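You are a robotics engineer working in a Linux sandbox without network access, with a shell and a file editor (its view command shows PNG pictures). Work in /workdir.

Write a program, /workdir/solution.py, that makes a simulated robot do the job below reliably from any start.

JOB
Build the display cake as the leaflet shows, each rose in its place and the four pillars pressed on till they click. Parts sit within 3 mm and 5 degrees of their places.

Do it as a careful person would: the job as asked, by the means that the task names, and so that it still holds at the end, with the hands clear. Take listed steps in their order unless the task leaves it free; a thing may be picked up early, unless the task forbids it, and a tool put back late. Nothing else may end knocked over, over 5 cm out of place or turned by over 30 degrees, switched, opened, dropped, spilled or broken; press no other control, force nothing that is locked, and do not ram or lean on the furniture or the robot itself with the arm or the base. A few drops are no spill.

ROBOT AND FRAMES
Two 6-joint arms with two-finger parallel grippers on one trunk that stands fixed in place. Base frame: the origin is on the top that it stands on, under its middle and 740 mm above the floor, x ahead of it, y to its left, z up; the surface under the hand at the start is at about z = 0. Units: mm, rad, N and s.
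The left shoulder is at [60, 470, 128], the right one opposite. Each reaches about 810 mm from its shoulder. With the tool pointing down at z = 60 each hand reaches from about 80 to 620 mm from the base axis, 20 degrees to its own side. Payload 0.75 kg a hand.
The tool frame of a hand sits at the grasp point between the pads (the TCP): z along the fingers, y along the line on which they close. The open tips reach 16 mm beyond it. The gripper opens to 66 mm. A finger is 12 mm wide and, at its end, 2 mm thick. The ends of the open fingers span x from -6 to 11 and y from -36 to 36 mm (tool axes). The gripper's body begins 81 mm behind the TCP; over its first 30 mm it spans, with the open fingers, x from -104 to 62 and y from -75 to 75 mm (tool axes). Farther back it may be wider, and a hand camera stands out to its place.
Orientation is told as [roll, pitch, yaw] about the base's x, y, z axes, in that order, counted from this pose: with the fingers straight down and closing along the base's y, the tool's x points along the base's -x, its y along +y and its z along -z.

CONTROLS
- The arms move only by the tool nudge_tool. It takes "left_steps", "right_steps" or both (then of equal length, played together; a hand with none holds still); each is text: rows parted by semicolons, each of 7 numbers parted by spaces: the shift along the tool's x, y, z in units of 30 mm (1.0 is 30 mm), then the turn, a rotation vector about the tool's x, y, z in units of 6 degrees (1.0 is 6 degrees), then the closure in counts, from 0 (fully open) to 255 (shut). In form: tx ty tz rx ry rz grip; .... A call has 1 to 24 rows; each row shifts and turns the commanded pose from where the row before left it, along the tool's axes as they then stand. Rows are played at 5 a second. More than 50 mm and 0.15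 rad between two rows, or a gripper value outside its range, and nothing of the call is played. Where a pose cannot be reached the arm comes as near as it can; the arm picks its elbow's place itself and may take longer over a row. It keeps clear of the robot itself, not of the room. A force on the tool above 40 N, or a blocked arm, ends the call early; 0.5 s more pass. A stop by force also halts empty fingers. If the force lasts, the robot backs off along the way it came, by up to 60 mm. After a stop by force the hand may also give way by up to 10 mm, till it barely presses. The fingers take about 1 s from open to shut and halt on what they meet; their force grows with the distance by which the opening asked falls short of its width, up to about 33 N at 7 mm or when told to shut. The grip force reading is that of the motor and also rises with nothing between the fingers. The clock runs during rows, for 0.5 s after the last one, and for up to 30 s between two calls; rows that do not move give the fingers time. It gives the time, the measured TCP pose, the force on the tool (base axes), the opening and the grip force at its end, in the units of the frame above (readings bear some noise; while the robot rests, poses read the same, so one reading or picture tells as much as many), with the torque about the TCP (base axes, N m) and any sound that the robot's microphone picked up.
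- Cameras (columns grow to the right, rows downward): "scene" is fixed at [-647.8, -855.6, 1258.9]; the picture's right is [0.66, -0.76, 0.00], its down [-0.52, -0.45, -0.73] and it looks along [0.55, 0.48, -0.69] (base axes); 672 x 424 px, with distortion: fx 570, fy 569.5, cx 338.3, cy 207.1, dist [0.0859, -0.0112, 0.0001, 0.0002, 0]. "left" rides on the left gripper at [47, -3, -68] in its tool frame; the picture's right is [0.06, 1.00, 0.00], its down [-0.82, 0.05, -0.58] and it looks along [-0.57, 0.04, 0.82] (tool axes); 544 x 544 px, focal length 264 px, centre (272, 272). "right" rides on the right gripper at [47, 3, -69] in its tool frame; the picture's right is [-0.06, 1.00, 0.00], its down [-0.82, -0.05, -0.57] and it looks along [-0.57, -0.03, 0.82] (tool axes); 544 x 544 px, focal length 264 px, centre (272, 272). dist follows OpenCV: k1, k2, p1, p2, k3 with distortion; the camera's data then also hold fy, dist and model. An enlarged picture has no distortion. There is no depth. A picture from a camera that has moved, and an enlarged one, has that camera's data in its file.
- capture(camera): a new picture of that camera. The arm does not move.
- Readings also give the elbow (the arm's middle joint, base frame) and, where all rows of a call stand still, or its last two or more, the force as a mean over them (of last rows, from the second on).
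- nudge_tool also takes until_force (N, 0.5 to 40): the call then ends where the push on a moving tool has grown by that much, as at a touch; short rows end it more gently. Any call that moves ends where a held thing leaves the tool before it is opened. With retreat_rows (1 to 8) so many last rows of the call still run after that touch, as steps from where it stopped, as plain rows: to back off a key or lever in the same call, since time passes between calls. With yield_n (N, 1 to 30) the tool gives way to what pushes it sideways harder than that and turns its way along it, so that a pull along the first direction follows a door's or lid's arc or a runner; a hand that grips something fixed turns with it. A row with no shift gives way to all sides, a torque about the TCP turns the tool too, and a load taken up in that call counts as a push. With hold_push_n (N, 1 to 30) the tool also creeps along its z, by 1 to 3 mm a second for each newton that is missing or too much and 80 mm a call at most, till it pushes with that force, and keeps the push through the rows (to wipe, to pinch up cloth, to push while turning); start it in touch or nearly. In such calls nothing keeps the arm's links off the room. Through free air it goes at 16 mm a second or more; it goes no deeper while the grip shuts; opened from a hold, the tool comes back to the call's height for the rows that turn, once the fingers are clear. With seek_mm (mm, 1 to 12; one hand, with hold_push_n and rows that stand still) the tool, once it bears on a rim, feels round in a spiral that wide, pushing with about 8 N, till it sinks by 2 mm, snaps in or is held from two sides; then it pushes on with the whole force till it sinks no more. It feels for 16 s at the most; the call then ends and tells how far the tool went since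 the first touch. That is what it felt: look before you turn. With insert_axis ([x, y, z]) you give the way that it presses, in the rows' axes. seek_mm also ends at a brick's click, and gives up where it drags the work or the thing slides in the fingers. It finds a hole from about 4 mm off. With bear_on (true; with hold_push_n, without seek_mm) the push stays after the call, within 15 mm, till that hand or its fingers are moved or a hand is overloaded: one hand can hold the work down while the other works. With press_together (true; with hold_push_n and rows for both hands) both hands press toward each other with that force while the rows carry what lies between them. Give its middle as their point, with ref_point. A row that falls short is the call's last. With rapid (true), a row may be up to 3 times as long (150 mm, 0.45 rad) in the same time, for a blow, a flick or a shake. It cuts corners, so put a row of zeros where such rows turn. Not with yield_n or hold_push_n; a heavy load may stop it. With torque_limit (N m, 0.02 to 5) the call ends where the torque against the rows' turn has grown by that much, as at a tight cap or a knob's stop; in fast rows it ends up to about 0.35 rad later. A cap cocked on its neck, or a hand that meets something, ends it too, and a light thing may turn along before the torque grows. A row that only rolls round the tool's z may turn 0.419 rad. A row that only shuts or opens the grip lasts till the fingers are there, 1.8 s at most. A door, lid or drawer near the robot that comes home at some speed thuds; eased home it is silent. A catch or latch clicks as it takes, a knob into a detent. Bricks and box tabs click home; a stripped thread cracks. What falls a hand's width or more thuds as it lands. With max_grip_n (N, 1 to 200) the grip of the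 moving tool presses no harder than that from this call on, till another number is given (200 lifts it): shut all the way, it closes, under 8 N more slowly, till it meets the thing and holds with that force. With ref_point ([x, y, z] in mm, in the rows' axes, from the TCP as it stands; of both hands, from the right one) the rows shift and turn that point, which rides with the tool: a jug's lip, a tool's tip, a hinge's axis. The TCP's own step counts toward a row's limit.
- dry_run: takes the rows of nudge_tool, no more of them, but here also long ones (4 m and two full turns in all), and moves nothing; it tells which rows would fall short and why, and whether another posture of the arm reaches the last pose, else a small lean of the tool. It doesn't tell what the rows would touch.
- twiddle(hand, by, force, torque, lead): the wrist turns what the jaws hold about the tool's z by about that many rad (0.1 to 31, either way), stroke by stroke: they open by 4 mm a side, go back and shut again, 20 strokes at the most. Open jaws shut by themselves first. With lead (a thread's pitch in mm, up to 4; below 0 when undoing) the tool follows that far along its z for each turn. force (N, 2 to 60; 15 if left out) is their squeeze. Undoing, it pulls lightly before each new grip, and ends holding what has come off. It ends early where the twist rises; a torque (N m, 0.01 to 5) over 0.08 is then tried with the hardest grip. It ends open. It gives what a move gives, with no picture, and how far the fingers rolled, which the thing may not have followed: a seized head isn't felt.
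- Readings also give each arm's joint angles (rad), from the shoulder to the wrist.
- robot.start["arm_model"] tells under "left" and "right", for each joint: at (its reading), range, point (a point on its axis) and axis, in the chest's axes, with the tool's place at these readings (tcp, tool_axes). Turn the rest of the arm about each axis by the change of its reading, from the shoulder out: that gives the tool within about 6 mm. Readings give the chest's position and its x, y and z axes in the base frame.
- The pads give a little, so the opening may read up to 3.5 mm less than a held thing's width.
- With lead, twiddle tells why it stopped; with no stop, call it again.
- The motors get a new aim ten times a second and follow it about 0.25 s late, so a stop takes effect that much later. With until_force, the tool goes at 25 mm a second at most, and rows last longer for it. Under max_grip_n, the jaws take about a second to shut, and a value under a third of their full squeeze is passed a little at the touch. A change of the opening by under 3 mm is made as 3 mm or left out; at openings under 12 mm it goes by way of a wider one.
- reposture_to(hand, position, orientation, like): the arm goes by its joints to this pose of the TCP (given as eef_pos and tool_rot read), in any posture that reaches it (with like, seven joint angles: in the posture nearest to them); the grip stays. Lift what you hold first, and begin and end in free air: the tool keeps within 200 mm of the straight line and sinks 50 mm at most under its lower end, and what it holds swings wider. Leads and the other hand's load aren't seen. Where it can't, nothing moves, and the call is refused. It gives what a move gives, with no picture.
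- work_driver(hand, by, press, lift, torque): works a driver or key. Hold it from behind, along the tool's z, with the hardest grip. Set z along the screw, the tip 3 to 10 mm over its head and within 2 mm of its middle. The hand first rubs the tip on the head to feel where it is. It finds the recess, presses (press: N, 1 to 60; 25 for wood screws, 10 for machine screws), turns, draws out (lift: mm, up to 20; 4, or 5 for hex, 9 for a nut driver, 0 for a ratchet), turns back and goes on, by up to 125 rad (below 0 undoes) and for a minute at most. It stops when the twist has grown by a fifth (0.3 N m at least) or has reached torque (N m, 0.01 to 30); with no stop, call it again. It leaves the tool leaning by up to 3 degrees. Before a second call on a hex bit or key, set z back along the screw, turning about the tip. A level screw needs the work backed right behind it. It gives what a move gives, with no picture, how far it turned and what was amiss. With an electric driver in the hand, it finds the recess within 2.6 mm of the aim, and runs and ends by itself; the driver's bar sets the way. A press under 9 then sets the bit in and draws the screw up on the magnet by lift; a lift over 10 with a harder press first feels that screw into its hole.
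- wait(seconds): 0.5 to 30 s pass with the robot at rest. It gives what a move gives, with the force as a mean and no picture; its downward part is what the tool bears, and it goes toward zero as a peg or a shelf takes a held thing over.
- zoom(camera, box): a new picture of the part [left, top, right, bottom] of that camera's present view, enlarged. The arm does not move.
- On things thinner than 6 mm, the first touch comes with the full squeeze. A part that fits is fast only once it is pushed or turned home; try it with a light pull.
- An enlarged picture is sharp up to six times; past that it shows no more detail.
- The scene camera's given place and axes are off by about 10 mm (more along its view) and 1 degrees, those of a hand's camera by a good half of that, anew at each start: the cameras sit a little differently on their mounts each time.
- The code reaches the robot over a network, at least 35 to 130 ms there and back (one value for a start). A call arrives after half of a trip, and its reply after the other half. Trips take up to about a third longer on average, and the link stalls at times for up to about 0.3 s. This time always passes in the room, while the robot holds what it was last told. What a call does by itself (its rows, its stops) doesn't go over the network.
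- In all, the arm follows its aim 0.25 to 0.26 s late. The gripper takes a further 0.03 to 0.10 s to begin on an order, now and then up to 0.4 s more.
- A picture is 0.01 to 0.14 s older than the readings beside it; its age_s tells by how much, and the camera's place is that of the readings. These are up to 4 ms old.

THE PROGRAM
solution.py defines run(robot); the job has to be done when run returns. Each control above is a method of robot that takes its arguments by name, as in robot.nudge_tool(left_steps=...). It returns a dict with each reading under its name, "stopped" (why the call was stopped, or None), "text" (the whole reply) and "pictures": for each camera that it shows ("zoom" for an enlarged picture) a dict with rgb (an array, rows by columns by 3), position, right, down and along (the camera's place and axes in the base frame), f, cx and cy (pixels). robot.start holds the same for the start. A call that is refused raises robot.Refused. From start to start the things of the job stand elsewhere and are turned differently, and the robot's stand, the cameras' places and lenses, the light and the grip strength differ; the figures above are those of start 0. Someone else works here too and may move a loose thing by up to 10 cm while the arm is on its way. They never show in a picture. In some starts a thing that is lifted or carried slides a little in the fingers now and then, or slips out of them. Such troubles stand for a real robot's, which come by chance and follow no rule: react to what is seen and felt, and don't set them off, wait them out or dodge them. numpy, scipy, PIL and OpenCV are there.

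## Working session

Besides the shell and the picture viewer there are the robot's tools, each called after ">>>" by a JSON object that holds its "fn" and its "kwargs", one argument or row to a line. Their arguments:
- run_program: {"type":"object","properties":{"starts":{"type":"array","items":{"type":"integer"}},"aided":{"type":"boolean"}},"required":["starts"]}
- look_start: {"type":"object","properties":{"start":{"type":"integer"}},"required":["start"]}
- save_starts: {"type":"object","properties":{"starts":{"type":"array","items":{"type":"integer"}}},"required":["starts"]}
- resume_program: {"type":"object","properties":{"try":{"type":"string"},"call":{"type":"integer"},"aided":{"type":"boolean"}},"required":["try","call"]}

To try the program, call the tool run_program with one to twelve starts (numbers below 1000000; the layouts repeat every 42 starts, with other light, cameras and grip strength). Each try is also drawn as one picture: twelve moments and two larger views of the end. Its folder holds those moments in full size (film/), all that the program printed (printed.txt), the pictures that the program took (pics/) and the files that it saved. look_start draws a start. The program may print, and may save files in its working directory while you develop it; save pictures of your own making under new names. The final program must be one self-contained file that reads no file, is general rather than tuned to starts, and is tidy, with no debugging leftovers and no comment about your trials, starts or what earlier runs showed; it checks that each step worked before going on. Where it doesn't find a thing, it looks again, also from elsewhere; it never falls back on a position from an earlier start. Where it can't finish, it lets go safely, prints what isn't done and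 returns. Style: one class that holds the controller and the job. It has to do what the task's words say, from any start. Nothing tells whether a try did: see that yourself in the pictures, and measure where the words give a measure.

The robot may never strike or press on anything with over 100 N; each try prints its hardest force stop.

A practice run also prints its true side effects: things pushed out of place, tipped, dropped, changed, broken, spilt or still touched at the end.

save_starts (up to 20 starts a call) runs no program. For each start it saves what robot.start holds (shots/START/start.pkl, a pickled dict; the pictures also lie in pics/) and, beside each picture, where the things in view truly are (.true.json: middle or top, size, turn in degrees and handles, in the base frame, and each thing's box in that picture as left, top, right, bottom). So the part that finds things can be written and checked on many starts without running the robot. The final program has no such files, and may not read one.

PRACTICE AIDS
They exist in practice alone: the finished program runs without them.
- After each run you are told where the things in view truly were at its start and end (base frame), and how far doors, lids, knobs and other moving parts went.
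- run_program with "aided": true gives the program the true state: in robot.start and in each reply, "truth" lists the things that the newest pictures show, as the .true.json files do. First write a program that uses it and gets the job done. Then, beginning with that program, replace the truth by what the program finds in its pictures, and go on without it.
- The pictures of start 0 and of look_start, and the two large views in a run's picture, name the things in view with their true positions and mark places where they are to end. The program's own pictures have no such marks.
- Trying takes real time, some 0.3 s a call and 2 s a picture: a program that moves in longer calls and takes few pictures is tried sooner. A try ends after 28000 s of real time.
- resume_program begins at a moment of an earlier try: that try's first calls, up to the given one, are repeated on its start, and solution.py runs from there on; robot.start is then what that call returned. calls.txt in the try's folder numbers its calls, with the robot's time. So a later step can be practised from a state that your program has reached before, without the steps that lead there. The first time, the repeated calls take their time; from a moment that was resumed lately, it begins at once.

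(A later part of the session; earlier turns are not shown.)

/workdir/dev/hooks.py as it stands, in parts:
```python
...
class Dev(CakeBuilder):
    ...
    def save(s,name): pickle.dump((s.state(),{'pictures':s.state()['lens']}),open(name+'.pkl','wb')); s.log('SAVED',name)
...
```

View /workdir/runs/033_start33/film.png

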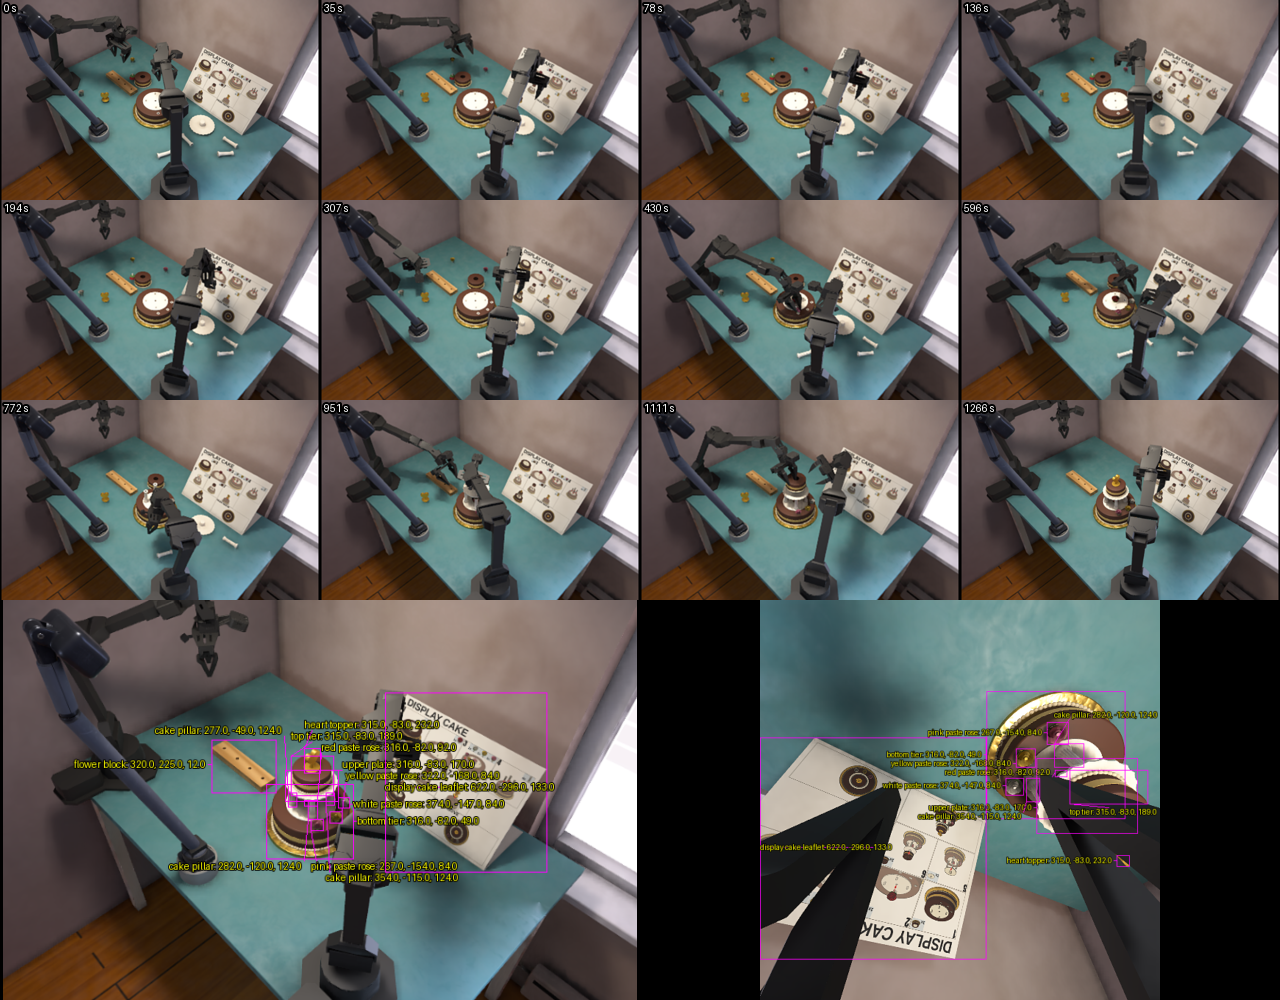

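```bash
cd /workdir; cmp solution.py final_a.py && echo same; wc -l solution.py; ls runs | grep 033; ls runs/033_start35; for s in 30 31 32 33 34 35 36 37 38 39 40 41; do echo "== $s"; cat runs/033_start$s/printed.txt | tail -5; done
```

```text
same
1909 solution.py
033_start30
033_start31
033_start32
033_start33
033_start34
033_start35
033_start36
033_start37
033_start38
033_start39
033_start40
033_start41
calls.txt
film
film.png
pics
printed.txt
solution.py
== 30
The cake is built.
== 31
The cake is built.
== 32
The cake is built.
== 33
The cake is built.
== 34
The cake is built.
== 35
The cake is built.
== 36
The cake is built.
== 37
The cake is built.
== 38
The cake is built.
== 39
The cake is built.
== 40
The cake is built.
== 41
The cake is built.
```

View /workdir/runs/033_start35/film.png

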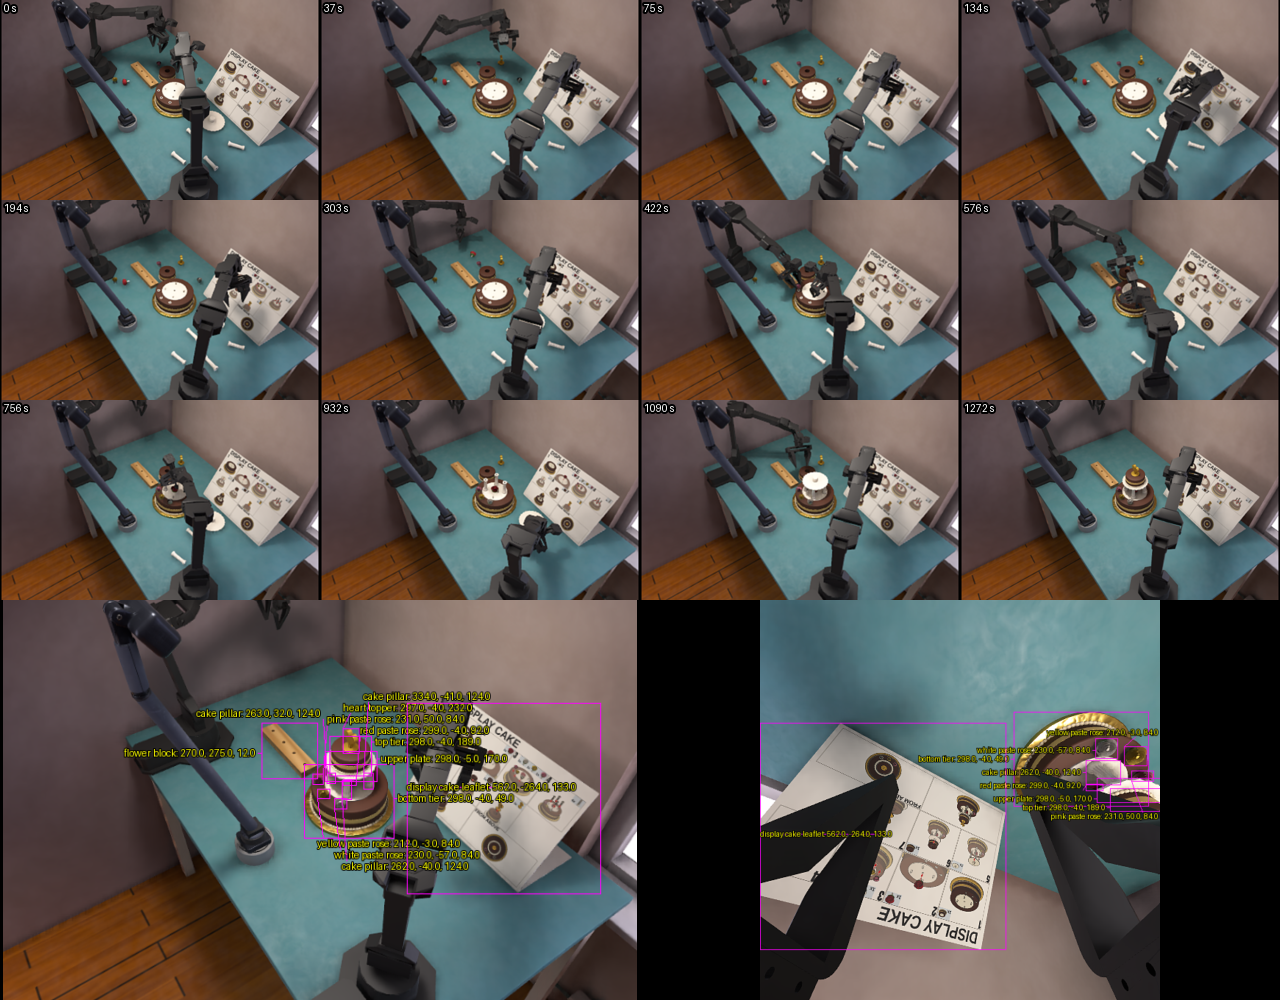

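View /workdir/runs/033_start36/film.png

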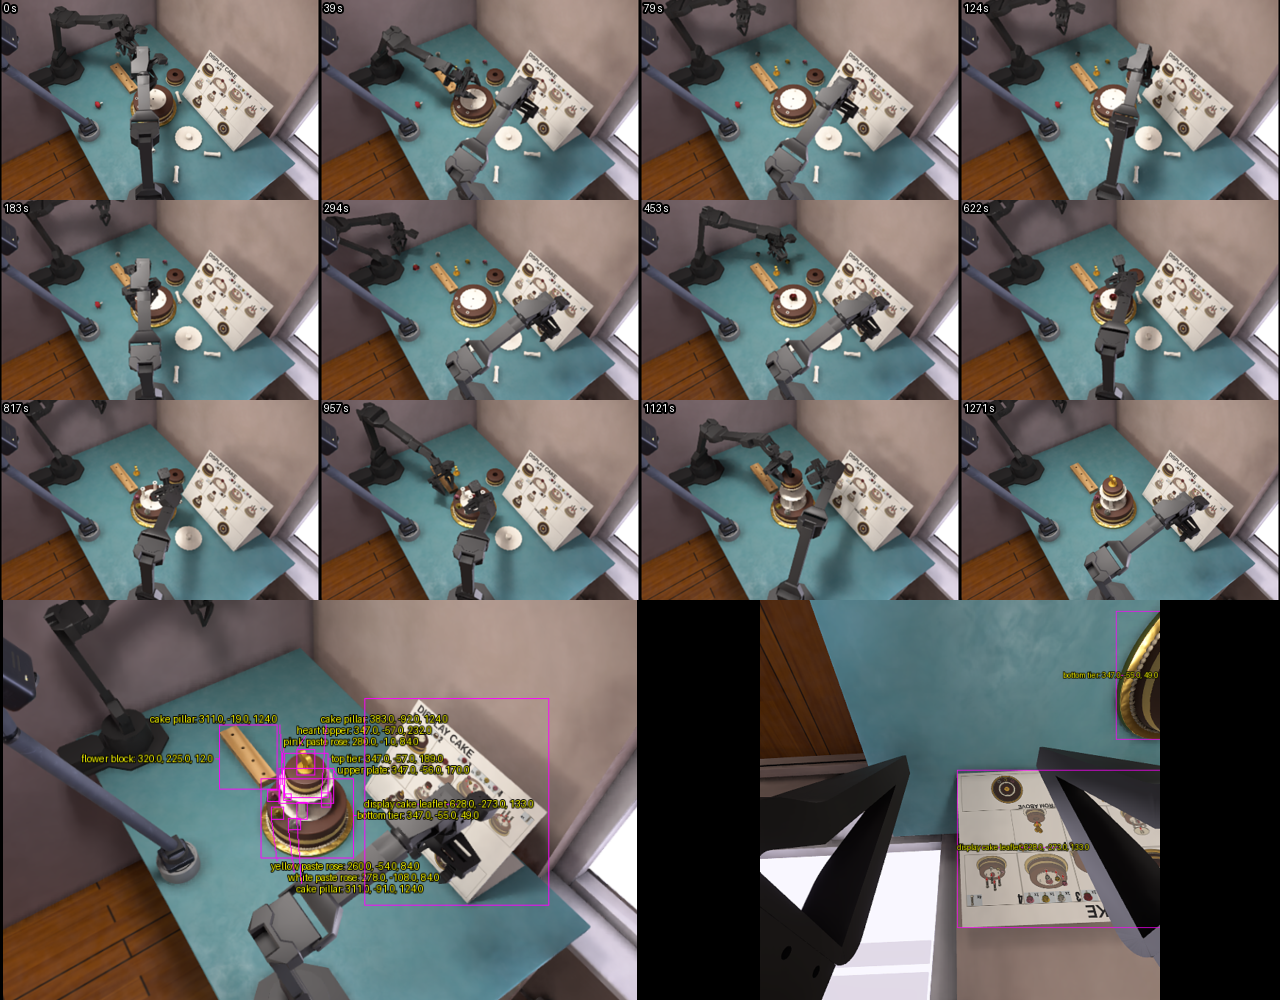

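View /workdir/runs/033_start39/film.png

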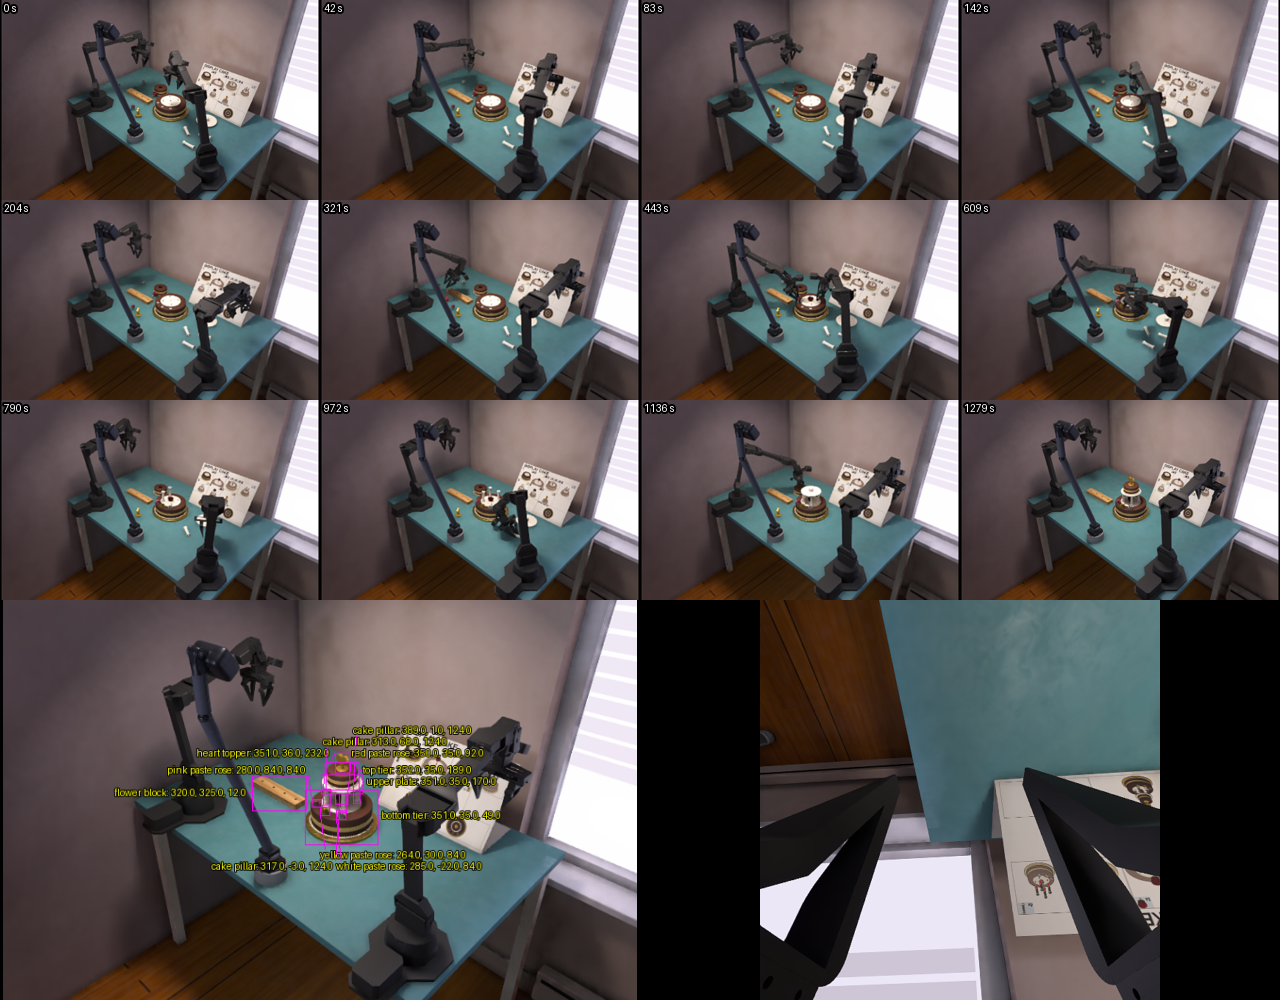

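View /workdir/runs/033_start37/film.png

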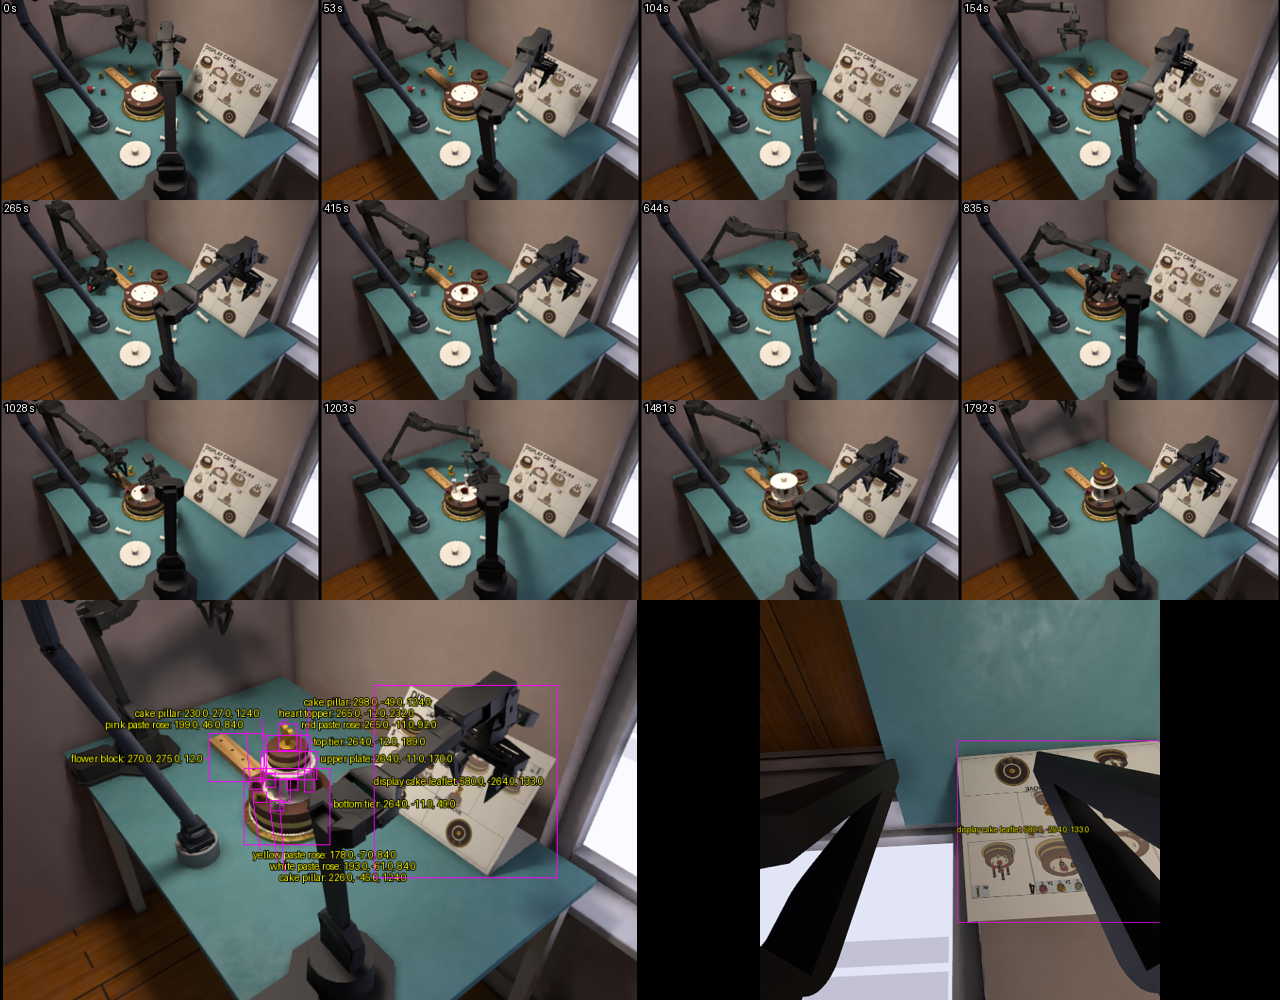

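View /workdir/runs/033_start38/film.png

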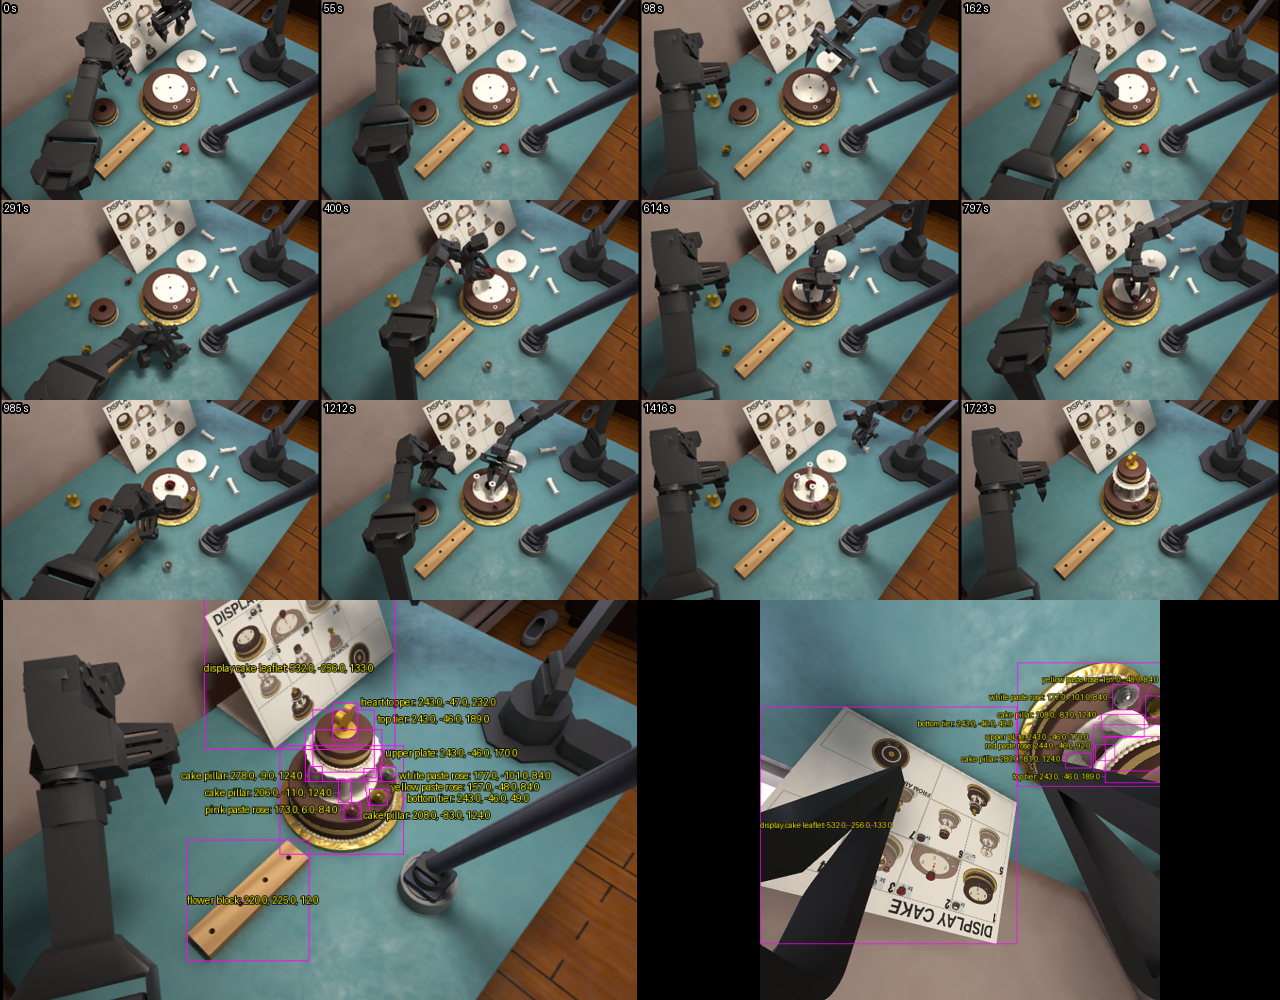

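```bash
cd /workdir; for s in 30 31 32 33 34 35 36 37 38 39 40 41; do echo "$s calls $(wc -l < runs/033_start$s/calls.txt) pics $(ls runs/033_start$s/pics/*.png runs/033_start$s/pics/*.jpg 2>/dev/null | wc -l)"; done; head -30 runs/033_start37/calls.txt; ls runs/033_start37/pics | head -20; ls runs/033_start37/film; grep -n "def run" -A60 solution.py | tail -130
```

```text
30 calls 1007 pics 229
31 calls 1102 pics 248
32 calls 1056 pics 234
33 calls 998 pics 230
34 calls 1064 pics 232
35 calls 995 pics 224
36 calls 1005 pics 224
37 calls 1309 pics 278
38 calls 1378 pics 327
39 calls 989 pics 224
40 calls 982 pics 227
41 calls 1059 pics 237
1 1.0 s nudge_tool
2 1.9 s nudge_tool
3 4.9 s nudge_tool
4 7.9 s nudge_tool
5 9.2 s wait
6 9.3 s zoom
7 13.1 s nudge_tool
8 14.4 s wait
9 14.4 s zoom
10 17.5 s nudge_tool
11 18.8 s wait
12 18.8 s zoom
13 24.8 s nudge_tool
14 27.0 s nudge_tool
15 28.3 s wait
16 28.4 s zoom
17 31.0 s nudge_tool
18 32.2 s wait
19 32.5 s zoom
20 35.5 s nudge_tool
21 36.8 s wait
22 36.8 s zoom
23 41.7 s nudge_tool
24 43.0 s wait
25 43.0 s zoom
26 46.4 s nudge_tool
27 47.7 s wait
28 47.7 s zoom
29 53.3 s nudge_tool
30 54.6 s wait
000_left.json
000_left.png
000_right.json
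000_right.png
000_scene.json
000_scene.png
007_zoom.json
007_zoom.png
011_zoom.json
011_zoom.png
015_zoom.json
015_zoom.png
020_zoom.json
020_zoom.png
024_zoom.json
024_zoom.png
028_zoom.json
028_zoom.png
032_zoom.json
032_zoom.png
00_0s.png
01_53s.png
02_104s.png
03_154s.png
04_265s.png
05_415s.png
06_644s.png
07_835s.png
08_1028s.png
09_1203s.png
10_1481s.png
11_1792s.png
1894:    def run(self):
1895-        """Builds the cake, then frees the hands, draws them back and tells what isn't done."""
1896-        try:
1897-            trouble = self.build()
1898-        except Exception as error:  # Whatever has gone wrong, the hands still have to let go safely.
1899-            trouble = f"the work broke off with {error!r}"
1900-        for hand in HANDS:
1901-            self.give_up(hand)
1902-            self.park(hand)
1903-        fitted = [item.kind for item in self.built]
1904-        left = ", ".join(kind for kind in HANDLING if fitted.count(kind) < LOOSE[kind].count)
1905-        print(f"Not done, since {trouble}. Still to be fitted: {left}." if trouble else "The cake is built.")
1906-
1907-
1908:def run(robot):
1909-    CakeBuilder(robot).run()
```

```bash
cd /workdir; mkdir -p /tmp/sheets; cat > /tmp/sheets/sheet.py <<'E'
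import sys,glob,os
from PIL import Image,ImageDraw
s=sys.argv[1]; a=int(sys.argv[2]); b=int(sys.argv[3]); out=sys.argv[4]
W=int(sys.argv[5]) if len(sys.argv)>5 else 130
cols=1560//W
fs=sorted(glob.glob(f'runs/033_start{s}/pics/*.png'),key=lambda f:int(os.path.basename(f).split('_')[0]))
fs=fs[a:b] if b else fs[a:]
rows=(len(fs)+cols-1)//cols
im=Image.new('RGB',(cols*W,rows*W))
d=ImageDraw.Draw(im)
for i,f in enumerate(fs):
    p=Image.open(f).convert('RGB'); p.thumbnail((W,W))
    im.paste(p,((i%cols)*W,(i//cols)*W))
    d.text(((i%cols)*W+2,(i//cols)*W+2),os.path.basename(f).split('_')[0],fill=(255,255,0))
im.save(out)
E
python3 /tmp/sheets/sheet.py 37 50 170 /tmp/sheets/37a.png; python3 /tmp/sheets/sheet.py 37 170 0 /tmp/sheets/37b.png; python3 /tmp/sheets/sheet.py 38 50 194 /tmp/sheets/38a.png; python3 /tmp/sheets/sheet.py 38 194 0 /tmp/sheets/38b.png
for s in 33 35 36 39; do python3 /tmp/sheets/sheet.py $s -52 -28 /tmp/sheets/p$s.png 130; done
python3 - <<'E'
from PIL import Image
ims=[Image.open(f'/tmp/sheets/p{s}.png') for s in (33,35,36,39)]
o=Image.new('RGB',(1560,sum(i.height+10 for i in ims)),'white');y=0
for i in ims:o.paste(i,(0,y));y+=i.height+10
o.save('/tmp/sheets/pall.png')
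E
```

```text
(no output)
```

View /tmp/sheets/pall.png

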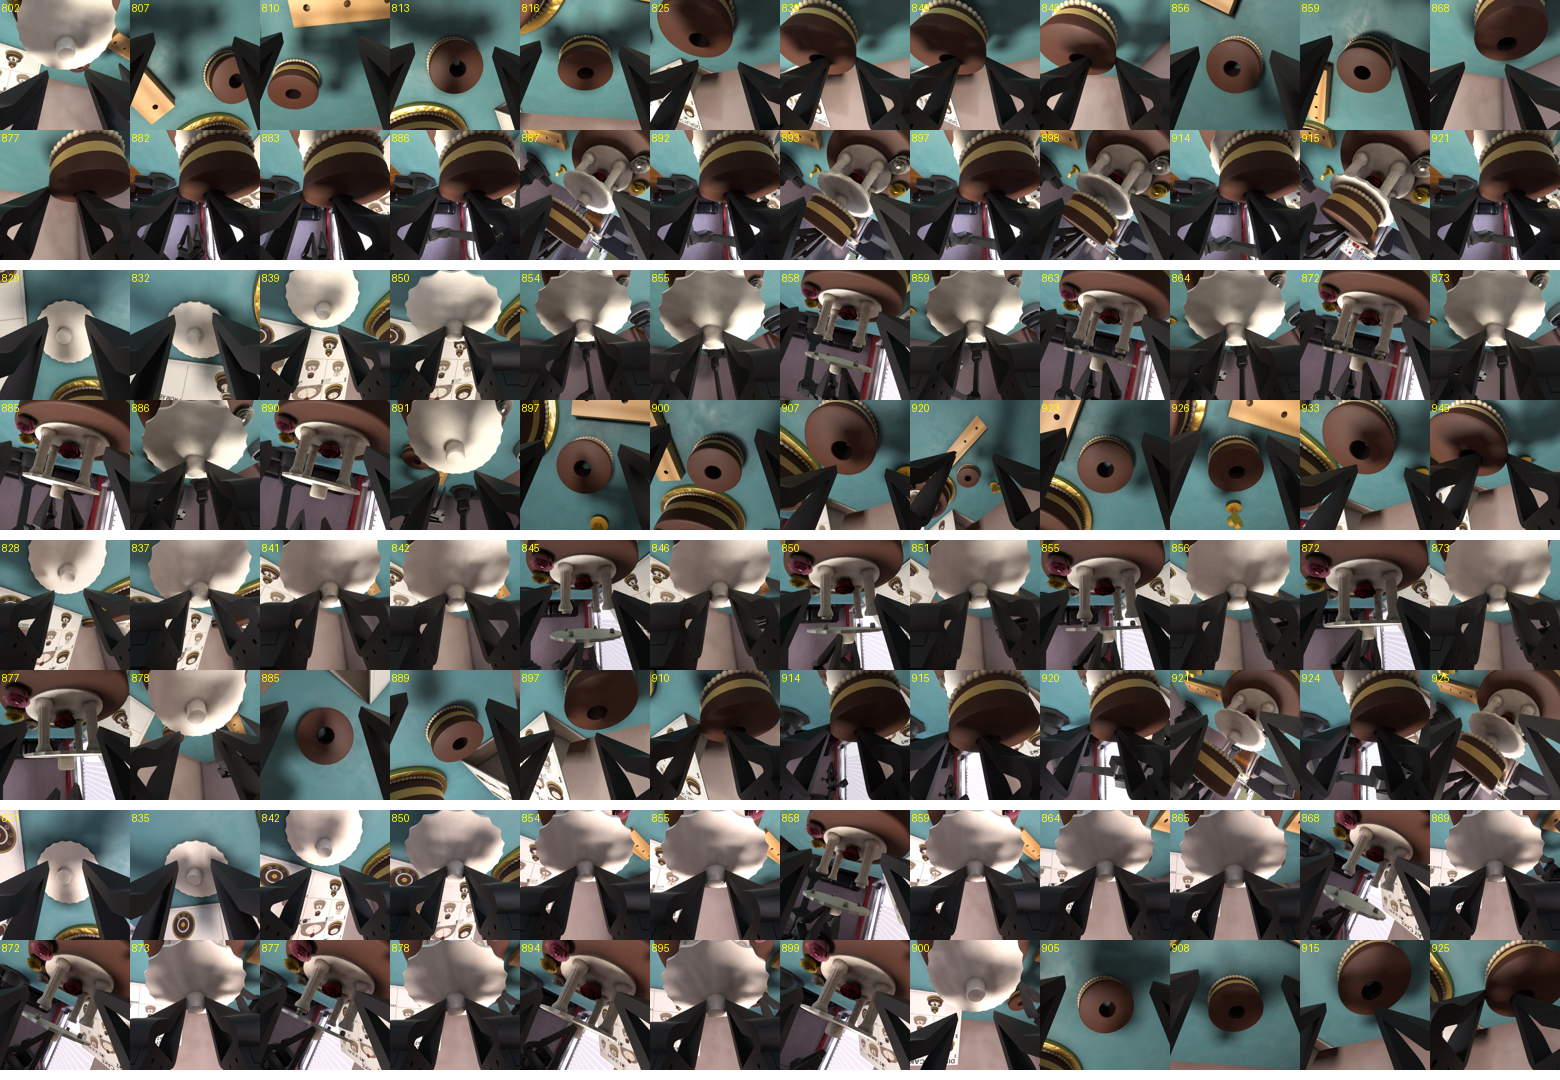

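```bash
cd /workdir; python3 - <<'E'
from PIL import Image
import glob
sel=[(33,887),(35,858),(36,845),(39,858),(33,893),(35,885),(36,877),(39,894)]
o=Image.new('RGB',(4*400,800))
for i,(s,n) in enumerate(sel):
    f=glob.glob(f'runs/033_start{s}/pics/{n}_*.png')[0]
    p=Image.open(f).convert('RGB').resize((400,400),Image.LANCZOS)
    p=p.point(lambda v:int(255*(v/255)**0.7))
    o.paste(p,((i%4)*400,(i//4)*400))
o.save('/tmp/sheets/four.png')
E
```

```text
(no output)
```

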